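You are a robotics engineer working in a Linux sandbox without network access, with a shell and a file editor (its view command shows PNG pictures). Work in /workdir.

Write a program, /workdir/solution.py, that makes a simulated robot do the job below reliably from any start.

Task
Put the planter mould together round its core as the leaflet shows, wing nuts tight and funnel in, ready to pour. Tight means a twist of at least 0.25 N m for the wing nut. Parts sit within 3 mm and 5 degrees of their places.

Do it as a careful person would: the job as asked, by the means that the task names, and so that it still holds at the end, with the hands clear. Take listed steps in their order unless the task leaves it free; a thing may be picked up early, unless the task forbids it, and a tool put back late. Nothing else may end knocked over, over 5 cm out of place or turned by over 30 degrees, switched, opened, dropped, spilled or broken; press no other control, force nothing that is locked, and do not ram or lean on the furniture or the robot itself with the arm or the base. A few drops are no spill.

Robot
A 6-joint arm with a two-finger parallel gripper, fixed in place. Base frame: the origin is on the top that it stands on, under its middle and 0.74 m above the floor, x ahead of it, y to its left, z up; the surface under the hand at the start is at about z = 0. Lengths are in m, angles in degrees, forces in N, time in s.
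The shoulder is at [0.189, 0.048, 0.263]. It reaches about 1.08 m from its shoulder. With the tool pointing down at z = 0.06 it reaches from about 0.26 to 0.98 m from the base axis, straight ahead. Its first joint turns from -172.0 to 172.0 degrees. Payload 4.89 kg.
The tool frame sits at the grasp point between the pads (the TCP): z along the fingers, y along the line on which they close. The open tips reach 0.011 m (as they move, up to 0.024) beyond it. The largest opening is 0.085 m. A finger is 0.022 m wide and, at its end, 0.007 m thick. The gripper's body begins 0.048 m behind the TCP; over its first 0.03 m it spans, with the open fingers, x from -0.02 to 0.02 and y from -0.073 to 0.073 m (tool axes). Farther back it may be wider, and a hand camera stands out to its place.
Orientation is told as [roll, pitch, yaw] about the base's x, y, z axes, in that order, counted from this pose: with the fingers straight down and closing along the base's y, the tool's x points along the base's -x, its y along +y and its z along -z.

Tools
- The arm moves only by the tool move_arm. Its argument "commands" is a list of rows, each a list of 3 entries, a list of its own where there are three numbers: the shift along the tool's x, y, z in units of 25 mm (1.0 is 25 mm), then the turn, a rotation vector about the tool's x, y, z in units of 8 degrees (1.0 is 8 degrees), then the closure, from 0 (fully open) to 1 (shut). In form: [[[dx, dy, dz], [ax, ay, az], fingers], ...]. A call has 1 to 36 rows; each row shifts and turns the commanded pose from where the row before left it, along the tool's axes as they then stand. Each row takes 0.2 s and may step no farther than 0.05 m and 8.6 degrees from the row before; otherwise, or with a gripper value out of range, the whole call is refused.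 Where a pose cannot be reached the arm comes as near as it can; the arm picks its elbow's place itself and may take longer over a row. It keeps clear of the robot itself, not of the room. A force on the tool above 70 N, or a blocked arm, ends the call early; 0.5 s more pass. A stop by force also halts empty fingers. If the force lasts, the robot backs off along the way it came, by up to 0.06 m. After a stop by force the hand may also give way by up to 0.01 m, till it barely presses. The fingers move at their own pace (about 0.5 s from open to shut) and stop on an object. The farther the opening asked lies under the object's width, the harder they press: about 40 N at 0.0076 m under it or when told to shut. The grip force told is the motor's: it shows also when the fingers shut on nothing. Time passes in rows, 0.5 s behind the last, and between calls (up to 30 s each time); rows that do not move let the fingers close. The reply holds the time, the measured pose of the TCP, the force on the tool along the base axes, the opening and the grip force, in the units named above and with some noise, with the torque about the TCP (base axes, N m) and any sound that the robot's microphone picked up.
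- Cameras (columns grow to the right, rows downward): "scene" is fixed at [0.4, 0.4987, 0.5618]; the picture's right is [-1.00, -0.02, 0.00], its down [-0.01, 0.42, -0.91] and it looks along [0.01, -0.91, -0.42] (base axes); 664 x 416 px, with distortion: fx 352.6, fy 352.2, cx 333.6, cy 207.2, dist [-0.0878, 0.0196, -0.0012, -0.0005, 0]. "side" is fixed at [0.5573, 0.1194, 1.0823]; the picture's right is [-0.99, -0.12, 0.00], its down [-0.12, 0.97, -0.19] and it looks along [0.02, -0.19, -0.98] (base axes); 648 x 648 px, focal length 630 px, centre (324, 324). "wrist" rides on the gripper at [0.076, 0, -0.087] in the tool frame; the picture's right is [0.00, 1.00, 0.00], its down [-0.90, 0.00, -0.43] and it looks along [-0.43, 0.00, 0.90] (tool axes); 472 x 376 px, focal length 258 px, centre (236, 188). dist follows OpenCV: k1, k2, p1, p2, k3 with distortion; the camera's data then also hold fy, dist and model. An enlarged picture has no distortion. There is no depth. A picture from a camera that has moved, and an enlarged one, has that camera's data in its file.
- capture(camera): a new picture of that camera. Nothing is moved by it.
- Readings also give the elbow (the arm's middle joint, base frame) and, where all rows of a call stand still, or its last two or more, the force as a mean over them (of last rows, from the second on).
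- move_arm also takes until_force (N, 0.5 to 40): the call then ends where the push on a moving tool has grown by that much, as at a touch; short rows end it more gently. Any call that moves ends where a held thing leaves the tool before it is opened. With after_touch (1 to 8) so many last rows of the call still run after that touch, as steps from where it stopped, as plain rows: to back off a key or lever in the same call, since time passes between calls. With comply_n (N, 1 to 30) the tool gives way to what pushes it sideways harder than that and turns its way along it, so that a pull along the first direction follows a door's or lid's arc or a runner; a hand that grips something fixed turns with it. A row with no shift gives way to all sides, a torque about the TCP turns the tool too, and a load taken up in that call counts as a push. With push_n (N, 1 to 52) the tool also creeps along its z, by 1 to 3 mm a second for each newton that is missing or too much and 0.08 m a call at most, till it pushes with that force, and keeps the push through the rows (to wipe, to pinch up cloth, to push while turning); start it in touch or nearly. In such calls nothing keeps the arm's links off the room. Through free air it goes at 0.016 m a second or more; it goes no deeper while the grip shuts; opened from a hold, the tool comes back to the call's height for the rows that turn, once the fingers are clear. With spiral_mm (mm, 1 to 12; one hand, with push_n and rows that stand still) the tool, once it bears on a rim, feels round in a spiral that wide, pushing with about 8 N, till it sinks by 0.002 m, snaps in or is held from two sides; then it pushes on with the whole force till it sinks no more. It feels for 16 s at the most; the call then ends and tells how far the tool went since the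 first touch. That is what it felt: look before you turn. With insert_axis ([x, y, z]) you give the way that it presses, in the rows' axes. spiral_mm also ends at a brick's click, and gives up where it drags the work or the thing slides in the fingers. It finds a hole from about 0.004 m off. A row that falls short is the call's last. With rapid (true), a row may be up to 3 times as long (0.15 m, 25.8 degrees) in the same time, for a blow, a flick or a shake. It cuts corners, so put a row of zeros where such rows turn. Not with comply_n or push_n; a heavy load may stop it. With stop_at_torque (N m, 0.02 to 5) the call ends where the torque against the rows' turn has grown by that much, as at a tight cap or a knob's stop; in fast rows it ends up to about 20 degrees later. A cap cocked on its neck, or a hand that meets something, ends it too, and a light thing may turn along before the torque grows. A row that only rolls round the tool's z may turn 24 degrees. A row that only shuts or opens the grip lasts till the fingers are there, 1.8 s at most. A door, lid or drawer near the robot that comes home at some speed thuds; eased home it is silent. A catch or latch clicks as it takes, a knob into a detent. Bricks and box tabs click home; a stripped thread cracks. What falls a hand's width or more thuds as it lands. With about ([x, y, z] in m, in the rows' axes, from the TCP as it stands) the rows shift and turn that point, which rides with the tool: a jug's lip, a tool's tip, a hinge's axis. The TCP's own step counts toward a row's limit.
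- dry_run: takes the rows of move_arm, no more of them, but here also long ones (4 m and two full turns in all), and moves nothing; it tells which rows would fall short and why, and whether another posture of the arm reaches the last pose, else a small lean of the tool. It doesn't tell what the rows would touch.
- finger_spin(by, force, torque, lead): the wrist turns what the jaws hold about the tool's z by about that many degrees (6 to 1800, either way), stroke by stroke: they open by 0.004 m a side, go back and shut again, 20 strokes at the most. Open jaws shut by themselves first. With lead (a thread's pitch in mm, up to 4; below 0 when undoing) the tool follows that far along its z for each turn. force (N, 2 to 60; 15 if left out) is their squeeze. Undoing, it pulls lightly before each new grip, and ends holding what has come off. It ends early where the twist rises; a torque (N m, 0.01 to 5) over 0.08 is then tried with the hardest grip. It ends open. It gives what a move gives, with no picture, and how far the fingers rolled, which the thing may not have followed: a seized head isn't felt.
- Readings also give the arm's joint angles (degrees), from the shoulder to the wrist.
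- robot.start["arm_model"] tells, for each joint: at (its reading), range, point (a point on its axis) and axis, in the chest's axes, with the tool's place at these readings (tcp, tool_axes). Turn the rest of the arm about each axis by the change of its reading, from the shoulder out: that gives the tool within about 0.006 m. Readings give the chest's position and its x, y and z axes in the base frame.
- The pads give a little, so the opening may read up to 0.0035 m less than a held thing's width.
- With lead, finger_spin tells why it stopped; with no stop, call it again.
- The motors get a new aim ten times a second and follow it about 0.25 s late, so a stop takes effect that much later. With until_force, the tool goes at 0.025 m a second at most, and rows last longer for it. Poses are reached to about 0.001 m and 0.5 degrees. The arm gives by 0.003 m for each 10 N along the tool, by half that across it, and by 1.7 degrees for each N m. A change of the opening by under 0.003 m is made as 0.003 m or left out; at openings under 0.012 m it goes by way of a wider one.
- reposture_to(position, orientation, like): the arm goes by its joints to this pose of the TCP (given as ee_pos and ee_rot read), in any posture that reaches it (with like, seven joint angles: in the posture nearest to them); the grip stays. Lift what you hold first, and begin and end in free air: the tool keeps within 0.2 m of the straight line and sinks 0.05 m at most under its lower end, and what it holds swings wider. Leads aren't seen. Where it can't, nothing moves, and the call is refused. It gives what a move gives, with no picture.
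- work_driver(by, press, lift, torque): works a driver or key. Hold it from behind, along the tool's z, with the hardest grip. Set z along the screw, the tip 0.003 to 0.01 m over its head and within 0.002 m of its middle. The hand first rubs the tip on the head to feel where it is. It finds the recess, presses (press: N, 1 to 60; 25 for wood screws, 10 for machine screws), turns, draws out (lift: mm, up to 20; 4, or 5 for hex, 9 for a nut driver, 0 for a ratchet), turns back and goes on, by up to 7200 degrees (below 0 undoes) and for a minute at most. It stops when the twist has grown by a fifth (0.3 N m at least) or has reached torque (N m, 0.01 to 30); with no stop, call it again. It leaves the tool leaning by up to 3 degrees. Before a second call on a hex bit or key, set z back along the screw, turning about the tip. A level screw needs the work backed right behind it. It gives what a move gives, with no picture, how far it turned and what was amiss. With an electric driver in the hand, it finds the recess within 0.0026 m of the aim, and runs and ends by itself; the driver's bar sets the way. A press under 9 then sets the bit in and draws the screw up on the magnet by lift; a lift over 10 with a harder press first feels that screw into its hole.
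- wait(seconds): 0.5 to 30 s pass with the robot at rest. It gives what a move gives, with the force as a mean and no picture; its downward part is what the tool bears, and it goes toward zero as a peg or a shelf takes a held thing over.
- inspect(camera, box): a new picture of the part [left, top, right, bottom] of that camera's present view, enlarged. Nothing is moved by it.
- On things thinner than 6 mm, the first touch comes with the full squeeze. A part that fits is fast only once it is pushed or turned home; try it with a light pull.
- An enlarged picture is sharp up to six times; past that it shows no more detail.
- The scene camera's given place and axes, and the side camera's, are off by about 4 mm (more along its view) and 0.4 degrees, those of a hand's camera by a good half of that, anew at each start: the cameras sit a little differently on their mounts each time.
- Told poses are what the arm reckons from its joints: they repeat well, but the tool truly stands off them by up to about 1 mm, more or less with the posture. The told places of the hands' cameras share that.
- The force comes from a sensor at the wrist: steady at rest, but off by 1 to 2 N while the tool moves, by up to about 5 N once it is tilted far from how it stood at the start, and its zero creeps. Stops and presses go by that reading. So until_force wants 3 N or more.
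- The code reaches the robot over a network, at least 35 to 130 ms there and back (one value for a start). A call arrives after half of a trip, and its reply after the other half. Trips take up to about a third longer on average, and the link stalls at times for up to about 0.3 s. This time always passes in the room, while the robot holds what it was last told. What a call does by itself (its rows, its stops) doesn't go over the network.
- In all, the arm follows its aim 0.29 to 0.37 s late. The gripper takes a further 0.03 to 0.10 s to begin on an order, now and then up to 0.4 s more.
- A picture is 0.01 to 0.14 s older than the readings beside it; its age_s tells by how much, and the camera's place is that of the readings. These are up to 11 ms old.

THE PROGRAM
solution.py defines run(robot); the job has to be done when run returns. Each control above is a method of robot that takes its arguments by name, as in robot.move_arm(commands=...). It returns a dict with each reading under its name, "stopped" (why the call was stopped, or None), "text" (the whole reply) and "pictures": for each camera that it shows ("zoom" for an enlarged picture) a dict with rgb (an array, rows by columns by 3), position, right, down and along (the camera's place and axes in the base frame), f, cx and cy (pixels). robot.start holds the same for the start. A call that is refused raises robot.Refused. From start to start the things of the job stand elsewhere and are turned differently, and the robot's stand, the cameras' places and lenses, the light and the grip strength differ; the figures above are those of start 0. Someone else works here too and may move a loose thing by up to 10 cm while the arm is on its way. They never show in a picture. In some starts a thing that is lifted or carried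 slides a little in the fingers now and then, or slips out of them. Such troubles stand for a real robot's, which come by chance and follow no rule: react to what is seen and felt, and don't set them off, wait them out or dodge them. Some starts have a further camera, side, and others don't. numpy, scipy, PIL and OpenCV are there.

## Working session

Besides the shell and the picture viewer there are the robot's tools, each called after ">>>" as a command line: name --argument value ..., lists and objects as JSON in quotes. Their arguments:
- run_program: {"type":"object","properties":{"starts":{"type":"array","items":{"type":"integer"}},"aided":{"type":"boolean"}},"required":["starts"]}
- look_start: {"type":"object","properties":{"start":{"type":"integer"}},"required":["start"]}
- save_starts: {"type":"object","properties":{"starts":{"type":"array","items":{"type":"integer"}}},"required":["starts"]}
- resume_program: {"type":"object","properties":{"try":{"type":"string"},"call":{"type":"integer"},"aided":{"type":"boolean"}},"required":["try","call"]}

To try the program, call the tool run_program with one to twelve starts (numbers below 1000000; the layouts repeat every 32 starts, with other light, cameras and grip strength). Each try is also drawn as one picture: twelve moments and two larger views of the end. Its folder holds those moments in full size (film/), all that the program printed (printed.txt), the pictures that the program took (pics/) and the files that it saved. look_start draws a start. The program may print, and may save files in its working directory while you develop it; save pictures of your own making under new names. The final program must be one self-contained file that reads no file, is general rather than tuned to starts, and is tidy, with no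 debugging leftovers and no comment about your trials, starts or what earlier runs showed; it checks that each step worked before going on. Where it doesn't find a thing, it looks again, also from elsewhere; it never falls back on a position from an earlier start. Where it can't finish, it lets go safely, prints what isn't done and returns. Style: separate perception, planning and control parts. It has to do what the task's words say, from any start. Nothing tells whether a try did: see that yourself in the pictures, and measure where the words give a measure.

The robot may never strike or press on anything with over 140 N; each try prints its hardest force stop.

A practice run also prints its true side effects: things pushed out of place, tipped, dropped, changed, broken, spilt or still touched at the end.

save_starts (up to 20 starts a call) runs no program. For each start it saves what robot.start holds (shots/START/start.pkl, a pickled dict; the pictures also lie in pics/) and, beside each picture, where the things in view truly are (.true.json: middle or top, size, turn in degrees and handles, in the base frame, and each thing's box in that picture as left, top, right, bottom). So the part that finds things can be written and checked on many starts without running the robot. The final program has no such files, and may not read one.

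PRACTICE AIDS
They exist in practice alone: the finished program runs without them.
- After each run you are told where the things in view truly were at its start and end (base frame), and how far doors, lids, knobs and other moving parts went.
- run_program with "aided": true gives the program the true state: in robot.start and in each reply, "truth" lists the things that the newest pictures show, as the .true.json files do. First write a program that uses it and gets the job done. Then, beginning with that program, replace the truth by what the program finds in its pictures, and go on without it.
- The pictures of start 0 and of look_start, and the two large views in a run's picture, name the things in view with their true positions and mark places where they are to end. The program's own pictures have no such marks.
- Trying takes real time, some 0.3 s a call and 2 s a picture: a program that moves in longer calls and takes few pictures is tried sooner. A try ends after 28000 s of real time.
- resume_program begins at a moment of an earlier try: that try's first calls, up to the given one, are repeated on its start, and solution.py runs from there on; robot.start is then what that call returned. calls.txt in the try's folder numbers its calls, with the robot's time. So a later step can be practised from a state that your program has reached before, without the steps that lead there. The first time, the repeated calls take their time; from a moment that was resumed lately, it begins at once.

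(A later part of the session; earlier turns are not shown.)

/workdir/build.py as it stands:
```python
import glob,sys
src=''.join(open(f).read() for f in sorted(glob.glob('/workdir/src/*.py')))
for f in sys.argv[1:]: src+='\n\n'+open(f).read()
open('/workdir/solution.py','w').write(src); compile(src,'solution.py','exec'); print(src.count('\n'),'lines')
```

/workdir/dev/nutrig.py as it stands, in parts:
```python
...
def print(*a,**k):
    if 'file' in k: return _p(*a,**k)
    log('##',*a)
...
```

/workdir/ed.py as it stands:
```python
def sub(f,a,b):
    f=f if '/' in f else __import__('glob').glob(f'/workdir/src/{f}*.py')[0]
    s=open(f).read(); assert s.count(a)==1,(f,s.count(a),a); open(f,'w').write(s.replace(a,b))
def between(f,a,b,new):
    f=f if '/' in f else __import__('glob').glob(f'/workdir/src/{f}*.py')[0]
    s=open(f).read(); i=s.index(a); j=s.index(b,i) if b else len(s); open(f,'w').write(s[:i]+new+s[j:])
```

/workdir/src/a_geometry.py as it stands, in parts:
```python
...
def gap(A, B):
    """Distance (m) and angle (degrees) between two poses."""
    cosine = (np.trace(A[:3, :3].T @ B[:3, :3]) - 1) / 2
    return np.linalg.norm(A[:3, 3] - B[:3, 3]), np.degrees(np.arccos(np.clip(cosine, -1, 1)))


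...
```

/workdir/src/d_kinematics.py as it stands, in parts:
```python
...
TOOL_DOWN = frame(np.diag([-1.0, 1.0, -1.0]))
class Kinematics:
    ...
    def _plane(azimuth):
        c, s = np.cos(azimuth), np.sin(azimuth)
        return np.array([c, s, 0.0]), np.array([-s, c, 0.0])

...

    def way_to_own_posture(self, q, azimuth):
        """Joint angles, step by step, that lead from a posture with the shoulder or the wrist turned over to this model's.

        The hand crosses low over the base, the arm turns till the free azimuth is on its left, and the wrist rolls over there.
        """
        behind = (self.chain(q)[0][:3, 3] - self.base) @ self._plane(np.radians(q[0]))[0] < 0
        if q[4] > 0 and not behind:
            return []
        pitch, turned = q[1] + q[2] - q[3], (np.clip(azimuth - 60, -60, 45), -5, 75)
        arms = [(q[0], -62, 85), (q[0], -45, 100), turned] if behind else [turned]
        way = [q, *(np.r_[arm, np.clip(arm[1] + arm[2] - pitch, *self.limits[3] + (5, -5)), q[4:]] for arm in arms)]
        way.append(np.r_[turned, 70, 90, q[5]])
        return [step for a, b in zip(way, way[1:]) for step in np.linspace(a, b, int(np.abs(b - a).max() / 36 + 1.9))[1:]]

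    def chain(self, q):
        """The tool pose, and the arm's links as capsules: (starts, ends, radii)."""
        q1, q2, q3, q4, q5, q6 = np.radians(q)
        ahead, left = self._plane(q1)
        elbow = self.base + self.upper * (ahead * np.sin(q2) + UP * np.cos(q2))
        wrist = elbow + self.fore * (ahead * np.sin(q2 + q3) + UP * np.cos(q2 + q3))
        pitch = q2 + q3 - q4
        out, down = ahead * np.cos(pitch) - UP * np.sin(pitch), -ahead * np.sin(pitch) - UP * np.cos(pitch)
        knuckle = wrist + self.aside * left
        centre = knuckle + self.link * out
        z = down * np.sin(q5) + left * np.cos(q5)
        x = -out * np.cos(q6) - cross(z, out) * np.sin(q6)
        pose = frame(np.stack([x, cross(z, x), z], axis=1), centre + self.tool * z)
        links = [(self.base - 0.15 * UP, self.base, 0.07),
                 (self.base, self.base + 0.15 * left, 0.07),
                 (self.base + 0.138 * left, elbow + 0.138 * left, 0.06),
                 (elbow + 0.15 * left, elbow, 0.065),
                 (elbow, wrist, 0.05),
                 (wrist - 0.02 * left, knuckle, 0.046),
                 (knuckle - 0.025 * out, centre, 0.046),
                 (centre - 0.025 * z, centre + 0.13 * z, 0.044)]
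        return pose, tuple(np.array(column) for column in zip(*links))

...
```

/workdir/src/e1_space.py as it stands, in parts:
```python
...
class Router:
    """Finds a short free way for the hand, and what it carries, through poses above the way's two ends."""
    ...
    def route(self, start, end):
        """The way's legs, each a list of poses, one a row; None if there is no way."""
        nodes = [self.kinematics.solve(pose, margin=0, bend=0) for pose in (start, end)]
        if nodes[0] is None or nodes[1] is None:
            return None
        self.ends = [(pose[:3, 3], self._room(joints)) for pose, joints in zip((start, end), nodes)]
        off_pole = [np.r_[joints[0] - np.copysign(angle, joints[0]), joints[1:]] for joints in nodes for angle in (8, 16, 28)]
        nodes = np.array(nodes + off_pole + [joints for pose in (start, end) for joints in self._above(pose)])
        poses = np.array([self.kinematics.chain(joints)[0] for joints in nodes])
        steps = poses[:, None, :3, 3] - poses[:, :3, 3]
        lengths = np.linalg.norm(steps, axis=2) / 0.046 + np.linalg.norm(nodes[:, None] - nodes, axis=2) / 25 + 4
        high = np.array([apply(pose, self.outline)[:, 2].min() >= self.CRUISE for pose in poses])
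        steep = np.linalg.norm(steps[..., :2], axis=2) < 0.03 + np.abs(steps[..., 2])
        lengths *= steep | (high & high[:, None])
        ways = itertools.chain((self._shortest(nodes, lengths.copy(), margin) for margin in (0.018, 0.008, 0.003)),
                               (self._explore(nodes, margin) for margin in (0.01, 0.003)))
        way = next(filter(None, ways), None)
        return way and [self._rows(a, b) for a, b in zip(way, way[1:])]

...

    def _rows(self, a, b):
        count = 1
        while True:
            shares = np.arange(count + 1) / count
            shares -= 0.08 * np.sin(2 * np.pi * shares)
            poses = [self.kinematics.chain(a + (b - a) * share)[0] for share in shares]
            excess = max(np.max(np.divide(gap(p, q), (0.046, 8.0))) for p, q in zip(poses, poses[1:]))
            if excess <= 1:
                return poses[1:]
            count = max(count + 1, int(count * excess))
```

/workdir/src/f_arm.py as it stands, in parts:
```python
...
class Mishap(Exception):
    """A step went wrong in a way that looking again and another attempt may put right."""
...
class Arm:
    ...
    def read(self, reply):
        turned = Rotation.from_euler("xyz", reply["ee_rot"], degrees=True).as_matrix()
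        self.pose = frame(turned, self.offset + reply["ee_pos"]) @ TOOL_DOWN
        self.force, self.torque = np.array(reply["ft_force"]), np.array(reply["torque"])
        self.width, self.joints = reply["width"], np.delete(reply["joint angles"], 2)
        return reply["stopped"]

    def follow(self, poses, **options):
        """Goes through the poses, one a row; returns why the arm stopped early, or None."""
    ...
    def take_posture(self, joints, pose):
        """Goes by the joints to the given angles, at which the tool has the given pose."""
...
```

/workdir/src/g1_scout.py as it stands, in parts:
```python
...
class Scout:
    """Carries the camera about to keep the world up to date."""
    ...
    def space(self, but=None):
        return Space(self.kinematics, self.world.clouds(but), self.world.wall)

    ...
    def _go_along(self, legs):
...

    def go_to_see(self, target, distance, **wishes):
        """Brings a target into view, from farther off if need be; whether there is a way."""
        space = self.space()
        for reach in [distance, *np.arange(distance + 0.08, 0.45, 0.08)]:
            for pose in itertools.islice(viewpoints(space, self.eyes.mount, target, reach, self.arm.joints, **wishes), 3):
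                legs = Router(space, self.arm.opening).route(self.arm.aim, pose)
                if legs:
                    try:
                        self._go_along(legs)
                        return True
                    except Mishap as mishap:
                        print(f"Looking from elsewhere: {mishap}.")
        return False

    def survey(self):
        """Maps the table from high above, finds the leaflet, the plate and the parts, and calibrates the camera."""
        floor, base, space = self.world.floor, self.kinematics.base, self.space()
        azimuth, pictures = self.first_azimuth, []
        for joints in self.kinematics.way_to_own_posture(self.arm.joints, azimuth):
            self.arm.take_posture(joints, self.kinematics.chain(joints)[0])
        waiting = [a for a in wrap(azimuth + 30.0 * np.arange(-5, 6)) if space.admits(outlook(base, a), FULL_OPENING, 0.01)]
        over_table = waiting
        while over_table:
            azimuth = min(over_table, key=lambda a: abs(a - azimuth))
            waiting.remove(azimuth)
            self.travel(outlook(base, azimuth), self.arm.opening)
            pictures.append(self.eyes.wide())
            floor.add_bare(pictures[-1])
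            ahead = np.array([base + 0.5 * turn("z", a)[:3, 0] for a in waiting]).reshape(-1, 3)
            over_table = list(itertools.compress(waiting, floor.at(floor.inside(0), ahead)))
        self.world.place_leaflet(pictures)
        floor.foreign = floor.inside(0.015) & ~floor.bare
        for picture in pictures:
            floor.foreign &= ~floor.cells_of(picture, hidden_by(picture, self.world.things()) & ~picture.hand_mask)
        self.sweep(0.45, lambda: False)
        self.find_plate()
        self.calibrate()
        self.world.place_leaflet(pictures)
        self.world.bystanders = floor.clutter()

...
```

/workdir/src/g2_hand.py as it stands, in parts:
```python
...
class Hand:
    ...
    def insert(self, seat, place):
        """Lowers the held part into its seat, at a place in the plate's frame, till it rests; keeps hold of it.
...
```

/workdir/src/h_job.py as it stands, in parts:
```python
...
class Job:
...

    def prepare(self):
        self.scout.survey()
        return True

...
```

```bash
cd /workdir && cat > dev/repo_test.py <<'EOF'


def run(robot):
    s = Scout(robot); arm, kin = s.arm, s.kinematics
    q6 = arm.joints[5]; print('joints', arm.joints.round(0), kin.aside, kin.link, kin.tool)
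    def to(a):
        q = np.r_[a, a[1] + a[2], 90, q6]; P = kin.chain(q)[0]
        ang = Rotation.from_matrix((P @ TOOL_DOWN)[:3, :3]).as_euler("xyz", degrees=True)
        try:
            r = robot.reposture_to(position=P[:3, 3].tolist(), orientation=ang.tolist(), like=np.insert(q, 2, 0).tolist())
        except robot.Refused as e:
            print(a, 'refused', e); return
        arm.read(r); arm.aim = arm.pose
        print(a, arm.joints.round(0), np.round(gap(P, arm.pose), 3), r['stopped'], r['time_s'], [l for l in r['text'].split('\n') if ':' not in l[:22] and 'joints allow' not in l])
    def rows(a):
        q = np.r_[a, a[1] + a[2], 90, q6]
        st = arm.follow([kin.chain(x)[0] for x in np.linspace(arm.joints, q, 9)[1:]])
        print('rows', a, arm.joints.round(0), st)
    to((-94, -45, 100))
    to((-80, -62, 85)); to((-80, -45, 100)); to((-80, -62, 85))
    to((-70, -62, 85)); to((-70, -45, 100)); to((-70, -62, 85))
    rows((-70, -45, 100)); rows((-70, -62, 85)); rows((-70, -45, 100))
EOF
python3 build.py dev/repo_test.py
```

```text
2537 lines
```

>>> resume_program --try "056_start1200" --call 2

```text
start 1200: the program ran to its end; ended at 27 s after 11 calls; force stops 0; side effects: pressed on wallx+ with the arm or base; picture: runs/057_start1200/film.png
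truly, at the start (base frame, m): clamping plate middle [0.29, 0.592, 0.067], turned -102.0 degrees; foot piece middle [0.069, 0.358, 0.017], turned -92.0 degrees; core middle [0.301, 0.39, 0.03], turned 80.0 degrees; side piece middle [-0.028, 0.885, 0.033], turned -101.0 degrees; side piece middle [0.039, 0.697, 0.033], turned 18.0 degrees; side piece middle [0.076, 0.79, 0.033], turned -5.0 degrees; side piece middle [0.063, 0.888, 0.033], turned -143.0 degrees; collar middle [-0.023, 0.224, 0.017], turned 13.0 degrees; clamp bar middle [0.092, 0.543, 0.007], turned -108.0 degrees; sprue funnel middle [0.19, 0.36, 0.024], turned 50.0 degrees; wing nut middle [0.214, 0.939, 0.008], turned 57.0 degrees; wing nut middle [0.404, 0.869, 0.008], turned 47.0 degrees
truly, at the end (base frame, m): clamping plate middle [0.29, 0.592, 0.067], turned -102.0 degrees; foot piece middle [0.069, 0.358, 0.017], turned -92.0 degrees; core middle [0.301, 0.39, 0.03], turned 80.0 degrees; side piece middle [-0.028, 0.885, 0.033], turned -101.0 degrees; side piece middle [0.039, 0.697, 0.033], turned 18.0 degrees; side piece middle [0.076, 0.79, 0.033], turned -5.0 degrees; side piece middle [0.063, 0.888, 0.033], turned -143.0 degrees; collar middle [-0.023, 0.224, 0.017], turned 13.0 degrees; clamp bar middle [0.092, 0.543, 0.007], turned -108.0 degrees; sprue funnel middle [0.19, 0.36, 0.024], turned 50.0 degrees; wing nut middle [0.214, 0.939, 0.008], turned 57.0 degrees; wing nut middle [0.404, 0.869, 0.008], turned 47.0 degrees
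joints [-93. -62.  85.  23.  90. -93.] 0.13401038999999998 0.10005318 0.24199858
(-94, -45, 100) [-124.  -65.   93.   28.   89. -123.] [0.142 1.393] None 4.7 []
(-80, -62, 85) [-40. -61.  88.  27.  91. -50.] [0.102 3.389] the arm was blocked (forearm on something outside); the commanded pose is now the measured one 8.0 ['the forearm leant on something, up to 190 N', 'hardest press of base, trunk or arm so far: 189 N']
(-80, -45, 100) [-110.  -66.   92.   26.   90. -123.] [0.16  0.245] None 9.7 ['the forearm leant on something, up to 34 N', 'hardest press of base, trunk or arm so far: 189 N']
(-80, -62, 85) [-80. -62.  85.  23.  90. -92.] [0.001 0.245] None 12.2 ['hardest press of base, trunk or arm so far: 189 N']
(-70, -62, 85) [-70. -62.  85.  23.  90. -92.] [0.001 0.173] None 13.5 ['hardest press of base, trunk or arm so far: 189 N']
(-70, -45, 100) [-20. -44.  99.  54.  91. -41.] [0.149 2.109] the arm was blocked (forearm on something outside); the commanded pose is now the measured one 15.4 ['the forearm leant on something, up to 279 N', 'hardest press of base, trunk or arm so far: 272 N']
(-70, -62, 85) [-12. -40.  98.  58.  91. -32.] [0.125 2.181] the arm was blocked; the commanded pose is now the measured one 18.6 ['the forearm leant on something, up to 176 N', 'hardest press of base, trunk or arm so far: 272 N']
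rows (-70, -45, 100) [-70. -45. 100.  55.  90. -92.] None
rows (-70, -62, 85) [-27. -48.  92.  44.  91. -48.] stopped in row 8: the arm was blocked; the commanded pose is now the measured one
rows (-70, -45, 100) [-70. -45. 100.  55.  90. -93.] None
```

```bash
cd /workdir && cat > dev/repo_test.py <<'EOF'


def run(robot):
    s = Scout(robot); arm, kin = s.arm, s.kinematics
    def full(a): return np.r_[a, a[1] + a[2], 90, -40]
    def radial(q): return (kin.chain(q)[0][:3, 3] - kin.base) @ kin._plane(np.radians(q[0]))[0]
    def report(name, a, st):
        j = arm.joints.round(0)[:3]; arm.read(robot.wait(seconds=1)); arm.aim = arm.pose
        print(name, np.round(a), j, arm.joints.round(0)[:3], 'GOOD' if np.abs(arm.joints[:3] - a).max() < 6 else 'BAD', st or '')
    def to(a, say=True):
        q = full(a); P = kin.chain(q)[0]
        ang = Rotation.from_matrix((P @ TOOL_DOWN)[:3, :3]).as_euler("xyz", degrees=True)
        try:
            st = arm.read(robot.reposture_to(position=P[:3, 3].tolist(), orientation=ang.tolist(), like=np.insert(q, 2, 0).tolist()))
        except robot.Refused as e:
            st = 'refused'
        arm.aim = arm.pose
        if say: report('repo', a, st)
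    def at(r, q1=-40, q3=95):
        from scipy.optimize import brentq
        return np.array([q1, brentq(lambda x: radial(full((q1, x, q3))) - r, -90, 10), q3])
    def rows(a, n, **k):
        return arm.follow([kin.chain(x)[0] for x in np.linspace(arm.joints, full(a), n + 1)[1:]], **k)
    def side(): return np.sign(radial(arm.joints))
    def regain(r):
        rows(at(side() * 0.2, arm.joints[0]), 12); rows(at(side() * 0.2), 24); rows(at(side() * r), 6); arm.aim = arm.pose
    rows(at(0.25), 24)
    for r, name in [(0.07, 'rapid'), (0.024, 'row'), (0.25, 'repo'), (0.05, 'repo')]:
        for k in range(4):
            regain(r)
            a = at(-side() * r)
            if name == 'repo': to(a)
            else: report(name, a, rows(a, 1, **({'rapid': True} if name == 'rapid' else {})))
EOF
python3 build.py dev/repo_test.py
```

```text
2548 lines
```

>>> resume_program --try "039_start1152" --call 1

```text
start 1152: the program crashed; ended at 109 s after 41 calls; force stops 0; side effects: none; picture: runs/058_start1152/film.png
truly, at the start (base frame, m): clamping plate middle [0.614, -0.204, 0.066], turned 82.0 degrees; foot piece middle [0.791, -0.193, 0.017], turned -179.0 degrees; core middle [0.866, -0.092, 0.03], turned -7.0 degrees; side piece middle [0.342, -0.252, 0.033], turned 16.0 degrees; side piece middle [0.211, -0.025, 0.033], turned 162.0 degrees; side piece middle [0.448, -0.378, 0.033], turned 126.0 degrees; side piece middle [0.426, 0.017, 0.033], turned 2.0 degrees; collar middle [0.789, -0.344, 0.017], turned -177.0 degrees; clamp bar middle [0.218, -0.342, 0.007], turned 57.0 degrees; sprue funnel middle [0.911, -0.227, 0.024], turned 151.0 degrees; wing nut middle [0.484, -0.116, 0.008], turned -96.0 degrees; wing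 nut middle [0.429, -0.289, 0.008], turned -22.0 degrees
truly, at the end (base frame, m): clamping plate middle [0.614, -0.204, 0.066], turned 82.0 degrees; foot piece middle [0.791, -0.193, 0.017], turned -179.0 degrees; core middle [0.866, -0.092, 0.03], turned -7.0 degrees; side piece middle [0.342, -0.252, 0.033], turned 16.0 degrees; side piece middle [0.211, -0.025, 0.033], turned 162.0 degrees; side piece middle [0.448, -0.378, 0.033], turned 126.0 degrees; side piece middle [0.426, 0.017, 0.033], turned 2.0 degrees; collar middle [0.789, -0.344, 0.017], turned -177.0 degrees; clamp bar middle [0.218, -0.342, 0.007], turned 57.0 degrees; sprue funnel middle [0.911, -0.227, 0.024], turned 151.0 degrees; wing nut middle [0.484, -0.116, 0.008], turned -96.0 degrees; wing nut middle [0.429, -0.289, 0.008], turned -22.0 degrees
rapid [-40. -63.  95.] [-40. -63.  95.] [-40. -63.  95.] GOOD 
rapid [-40. -48.  95.] [-41. -48.  95.] [-41. -48.  95.] GOOD 
rapid [-40. -63.  95.] [-40. -63.  95.] [-40. -63.  95.] GOOD 
rapid [-40. -48.  95.] [-40. -48.  95.] [-40. -48.  95.] GOOD 
row [-40. -58.  95.] [-38. -58.  95.] [-38. -58.  95.] GOOD 
row [-40. -53.  95.] [-42. -53.  95.] [-42. -53.  95.] GOOD 
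row [-40. -58.  95.] [-37. -57.  95.] [-37. -57.  95.] GOOD 
Traceback (most recent call last):
  File "solution.py", line 1756, in follow
    reply = self.robot.move_arm(commands=rows, **options)
Refused: row 1 steps farther than a row can; nothing moved

During handling of the above exception, another exception occurred:

Traceback (most recent call last):
  File "solution.py", line 2548, in run
    else: report(name, a, rows(a, 1, **({'rapid': True} if name == 'rapid' else {})))
                          ~~~~^^^^^^^^^^^^^^^^^^^^^^^^^^^^^^^^^^^^^^^^^^^^^^^^^^^^^^
  File "solution.py", line 2538, in rows
    return arm.follow([kin.chain(x)[0] for x in np.linspace(arm.joints, full(a), n + 1)[1:]], **k)
           ~~~~~~~~~~^^^^^^^^^^^^^^^^^^^^^^^^^^^^^^^^^^^^^^^^^^^^^^^^^^^^^^^^^^^^^^^^^^^^^^^^^^^^^
  File "solution.py", line 1758, in follow
    raise Mishap(f"a move was refused: {refusal}")
<run_path>.Mishap: a move was refused: row 1 steps farther than a row can; nothing moved
```

```bash
cd /workdir && python3 - <<'EOF'
from ed import *
between('d_k','    def way_to_own_posture','    def chain(self, q):','''    def reach(self, q):
        """How far the tool stands ahead of the base axis in the arm's plane; below zero if the arm leans over backward."""
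        return (self.chain(q)[0][:3, 3] - self.base) @ self._plane(np.radians(q[0]))[0]

    def with_arm(self, q, first, shoulder, elbow):
        """Joint angles with the first three replaced, and the tool's pitch kept as far as the wrist allows."""
        wrist = np.clip(q[3] + shoulder + elbow - q[1] - q[2], *self.limits[3] + (5, -5))
        return np.r_[first, shoulder, elbow, wrist, q[4:]]

    def crossing(self, q):
        """Two folded postures, with the tool a little behind the base axis and as far ahead of it."""
        postures = [self.with_arm(q, max(q[0], -90), shoulder, 95) for shoulder in range(-90, 0)]
        return [min(postures, key=lambda posture: abs(self.reach(posture) - reach)) for reach in (-0.06, 0.06)]

''')
sub('g1','''        for joints in self.kinematics.way_to_own_posture(self.arm.joints, azimuth):
            self.arm.take_posture(joints, self.kinematics.chain(joints)[0])
''','')
sub('g1','''    def go_to_see(self''','''    def take_own_posture(self):
        """Brings an arm whose shoulder or wrist is turned over into the posture that all plans are made for.

        The hand passes the base axis in one quick row, since the first joint runs off if it lingers there.
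        The wrist rolls over to the arm's left, so the arm first turns till the room where the hand stood lies on that side.
        """
        arm, kinematics, router = self.arm, self.kinematics, Router(self.space(), self.arm.opening)
        if kinematics.reach(arm.joints) > 0 and arm.joints[4] > 0:
            return
        if kinematics.reach(arm.joints) < 0:
            behind, ahead = kinematics.crossing(arm.joints)
            self._go_along([router.rows(arm.joints, behind)])
            if arm.follow([kinematics.chain(ahead)[0]], rapid=True) or kinematics.reach(arm.joints) < 0:
                raise Mishap("the hand did not pass over the base")
        turned = kinematics.with_arm(arm.joints, np.clip(self.first_azimuth - 60, -60, 45), -5, 75)
        self._go_along([router.rows(arm.joints, turned)])
        if turned[4] < 0:
            for joints in np.linspace(turned, np.r_[turned[:3], 70, 90, turned[5]], 6)[1:]:
                arm.take_posture(joints, kinematics.chain(joints)[0])

    def go_to_see(self''')
sub('e1','[self._rows(a, b) for','[self.rows(a, b) for')
sub('e1','''    def _rows(self, a, b):
''','''    def rows(self, a, b):
        """The poses, one a row, along which the joints go evenly from one posture to another."""
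''')
sub('h_job','''    def prepare(self):
''','''    def prepare(self):
        self.scout.take_own_posture()
''')
EOF
cat > dev/repo_test.py <<'EOF'


def run(robot):
    s = Scout(robot); arm, kin = s.arm, s.kinematics
    f = arm.follow
    def g(poses, **k):
        r = f(poses, **k); print(len(poses), arm.joints.round(0), r or ''); return r
    arm.follow = g
    print('joints', arm.joints.round(0))
    try: s.take_own_posture()
    except Mishap as e: print(e)
    print('end', arm.joints.round(0))
EOF
grep -rn "_rows" src dev/logger.py t_*.py why*.py | head; python3 build.py dev/repo_test.py
```

```text
2547 lines
```

>>> run_program --starts '[1200,2064,1488,2000]'

```text
start 1200: the program ran to its end; ended at 6 s after 3 calls; force stops 0; side effects: none; picture: runs/059_start1200/film.png
truly, at the start (base frame, m): clamping plate middle [0.29, 0.592, 0.067], turned -102.0 degrees; foot piece middle [0.069, 0.358, 0.017], turned -92.0 degrees; core middle [0.301, 0.39, 0.03], turned 80.0 degrees; side piece middle [-0.028, 0.885, 0.033], turned -101.0 degrees; side piece middle [0.039, 0.697, 0.033], turned 18.0 degrees; side piece middle [0.076, 0.79, 0.033], turned -5.0 degrees; side piece middle [0.063, 0.888, 0.033], turned -143.0 degrees; collar middle [-0.023, 0.224, 0.017], turned 13.0 degrees; clamp bar middle [0.092, 0.543, 0.007], turned -108.0 degrees; sprue funnel middle [0.19, 0.36, 0.024], turned 50.0 degrees; wing nut middle [0.214, 0.939, 0.008], turned 57.0 degrees; wing nut middle [0.404, 0.869, 0.008], turned 47.0 degrees
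truly, at the end (base frame, m): clamping plate middle [0.29, 0.592, 0.067], turned -102.0 degrees; foot piece middle [0.069, 0.358, 0.017], turned -92.0 degrees; core middle [0.301, 0.39, 0.03], turned 80.0 degrees; side piece middle [-0.028, 0.885, 0.033], turned -101.0 degrees; side piece middle [0.039, 0.697, 0.033], turned 18.0 degrees; side piece middle [0.076, 0.79, 0.033], turned -5.0 degrees; side piece middle [0.063, 0.888, 0.033], turned -143.0 degrees; collar middle [-0.023, 0.224, 0.017], turned 13.0 degrees; clamp bar middle [0.092, 0.543, 0.007], turned -108.0 degrees; sprue funnel middle [0.19, 0.36, 0.024], turned 50.0 degrees; wing nut middle [0.214, 0.939, 0.008], turned 57.0 degrees; wing nut middle [0.404, 0.869, 0.008], turned 47.0 degrees
joints [-94. -85.  69. -16.  90. -94.]
13 [-88. -62.  95.  33.  90. -92.] 
1 [-90. -59.  96.  37.  90. -94.] the arm fell short
the hand did not pass over the base
end [-90. -59.  96.  37.  90. -94.]

start 2064: the program ran to its end; ended at 7 s after 3 calls; force stops 0; side effects: none; picture: runs/059_start2064/film.png
truly, at the start (base frame, m): clamping plate middle [0.29, 0.592, 0.067], turned -102.0 degrees; foot piece middle [0.069, 0.358, 0.017], turned -92.0 degrees; core middle [0.301, 0.39, 0.03], turned 80.0 degrees; side piece middle [-0.028, 0.885, 0.033], turned -101.0 degrees; side piece middle [0.039, 0.697, 0.033], turned 18.0 degrees; side piece middle [0.076, 0.79, 0.033], turned -5.0 degrees; side piece middle [0.063, 0.888, 0.033], turned -143.0 degrees; collar middle [-0.023, 0.224, 0.017], turned 13.0 degrees; clamp bar middle [0.092, 0.543, 0.007], turned -108.0 degrees; sprue funnel middle [0.19, 0.36, 0.024], turned 50.0 degrees; wing nut middle [0.214, 0.939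, 0.008], turned 57.0 degrees; wing nut middle [0.404, 0.869, 0.008], turned 47.0 degrees
truly, at the end (base frame, m): clamping plate middle [0.29, 0.592, 0.067], turned -102.0 degrees; foot piece middle [0.069, 0.358, 0.017], turned -92.0 degrees; core middle [0.301, 0.39, 0.03], turned 80.0 degrees; side piece middle [-0.028, 0.885, 0.033], turned -101.0 degrees; side piece middle [0.039, 0.697, 0.033], turned 18.0 degrees; side piece middle [0.076, 0.79, 0.033], turned -5.0 degrees; side piece middle [0.063, 0.888, 0.033], turned -143.0 degrees; collar middle [-0.023, 0.224, 0.017], turned 13.0 degrees; clamp bar middle [0.092, 0.543, 0.007], turned -108.0 degrees; sprue funnel middle [0.19, 0.36, 0.024], turned 50.0 degrees; wing nut middle [0.214, 0.939, 0.008], turned 57.0 degrees; wing nut middle [0.404, 0.869, 0.008], turned 47.0 degrees
joints [-111.  -90.   46.  -44.   90. -111.]
20 [ -88.  -62.   95.   33.   90. -108.] 
1 [ -87.  -58.   96.   38.   90. -107.] the arm fell short
the hand did not pass over the base
end [ -87.  -58.   96.   38.   90. -107.]

start 1488: the program ran to its end; ended at 11 s after 7 calls; force stops 0; side effects: none; picture: runs/059_start1488/film.png
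truly, at the start (base frame, m): clamping plate middle [0.291, 0.592, 0.067], turned -102.0 degrees; foot piece middle [0.069, 0.358, 0.017], turned -92.0 degrees; core middle [0.301, 0.389, 0.03], turned 80.0 degrees; side piece middle [-0.027, 0.885, 0.033], turned -101.0 degrees; side piece middle [0.04, 0.697, 0.033], turned 18.0 degrees; side piece middle [0.077, 0.79, 0.033], turned -5.0 degrees; side piece middle [0.064, 0.888, 0.033], turned -143.0 degrees; collar middle [-0.022, 0.224, 0.017], turned 13.0 degrees; clamp bar middle [0.093, 0.543, 0.007], turned -108.0 degrees; sprue funnel middle [0.191, 0.36, 0.024], turned 50.0 degrees; wing nut middle [0.216, 0.938, 0.008], turned 57.0 degrees; wing nut middle [0.405, 0.869, 0.008], turned 47.0 degrees
truly, at the end (base frame, m): clamping plate middle [0.291, 0.592, 0.067], turned -102.0 degrees; foot piece middle [0.069, 0.358, 0.017], turned -92.0 degrees; core middle [0.301, 0.389, 0.03], turned 80.0 degrees; side piece middle [-0.027, 0.885, 0.033], turned -101.0 degrees; side piece middle [0.04, 0.697, 0.033], turned 18.0 degrees; side piece middle [0.077, 0.79, 0.033], turned -5.0 degrees; side piece middle [0.064, 0.888, 0.033], turned -143.0 degrees; collar middle [-0.022, 0.224, 0.017], turned 13.0 degrees; clamp bar middle [0.093, 0.543, 0.007], turned -108.0 degrees; sprue funnel middle [0.191, 0.36, 0.024], turned 50.0 degrees; wing nut middle [0.216, 0.938, 0.008], turned 57.0 degrees; wing nut middle [0.405, 0.869, 0.008], turned 47.0 degrees
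joints [  39.    5.   86.  271.  -90. -141.]
8 [   1.   -5.   75.  250.  -90. -141.] 
end [   1.   -6.   76.   70.   90. -141.]

start 2000: the program ran to its end; ended at 12 s after 7 calls; force stops 0; side effects: none; picture: runs/059_start2000/film.png
truly, at the start (base frame, m): clamping plate middle [0.294, 0.592, 0.067], turned -102.0 degrees; foot piece middle [0.072, 0.358, 0.017], turned -92.0 degrees; core middle [0.304, 0.389, 0.03], turned 80.0 degrees; side piece middle [-0.024, 0.885, 0.033], turned -101.0 degrees; side piece middle [0.042, 0.697, 0.033], turned 18.0 degrees; side piece middle [0.079, 0.79, 0.033], turned -5.0 degrees; side piece middle [0.066, 0.888, 0.033], turned -143.0 degrees; collar middle [-0.02, 0.224, 0.017], turned 13.0 degrees; clamp bar middle [0.095, 0.543, 0.007], turned -108.0 degrees; sprue funnel middle [0.193, 0.36, 0.024], turned 50.0 degrees; wing nut middle [0.218, 0.938, 0.008], turned 57.0 degrees; wing nut middle [0.407, 0.869, 0.008], turned 47.0 degrees; leaflet middle [-0.133, 0.525, 0.133], turned 88.0 degrees
truly, at the end (base frame, m): clamping plate middle [0.294, 0.592, 0.067], turned -102.0 degrees; foot piece middle [0.072, 0.358, 0.017], turned -92.0 degrees; core middle [0.304, 0.389, 0.03], turned 80.0 degrees; side piece middle [-0.024, 0.885, 0.033], turned -101.0 degrees; side piece middle [0.042, 0.697, 0.033], turned 18.0 degrees; side piece middle [0.079, 0.79, 0.033], turned -5.0 degrees; side piece middle [0.066, 0.888, 0.033], turned -143.0 degrees; collar middle [-0.02, 0.224, 0.017], turned 13.0 degrees; clamp bar middle [0.095, 0.543, 0.007], turned -108.0 degrees; sprue funnel middle [0.193, 0.36, 0.024], turned 50.0 degrees; wing nut middle [0.218, 0.938, 0.008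], turned 57.0 degrees; wing nut middle [0.407, 0.869, 0.008], turned 47.0 degrees
joints [103.  14.  76. 270. -90. -76.]
12 [ 45.  -5.  75. 250. -90. -77.] 
end [ 45.  -5.  75.  70.  90. -76.]
```

```bash
cd /workdir && ls && wc -l src/*
```

```text
P.pkl
P2.pkl
P3.pkl
build.py
cand0.pkl
cand1.pkl
ctx.sh
dev
e.py
ed.py
ev.sh
geo
lg.sh
log.txt
m_scene0.png
m_scene1.png
m_side0.png
m_side1.png
mont.py
o1.txt
o1_old.txt
o2.txt
pics
plan_all.sh
runs
shots
slips.py
snap
solution.py
src
st.sh
start0
t.py
t2.py
t_1036.py
t_1114.py
t_1118.py
t_1118b.py
t_1118c.py
t_1118d.py
t_264.py
t_cand.py
t_dry.py
t_first.py
t_hue.py
t_inv.py
t_inv2.py
t_leaf.py
t_list.py
t_nutpick.py
t_nutstat.py
t_out.py
t_plan.py
t_postures.py
t_rests.py
t_route.py
t_s2.py
t_shove.py
t_stray.py
t_tr.py
t_why2.py
truthlib.py
v.png
v1.png
v2.png
verdict.py
whyplan.py
whyroute.py
   192 src/a_geometry.py
   170 src/b_parts.py
   320 src/c1_pictures.py
   192 src/c2_recognition.py
   242 src/c3_world.py
   105 src/d_kinematics.py
   181 src/e1_space.py
   192 src/e2_grasps.py
   123 src/e3_seats.py
   142 src/f_arm.py
   215 src/g1_scout.py
   290 src/g2_hand.py
   169 src/h_job.py
  2533 total
```

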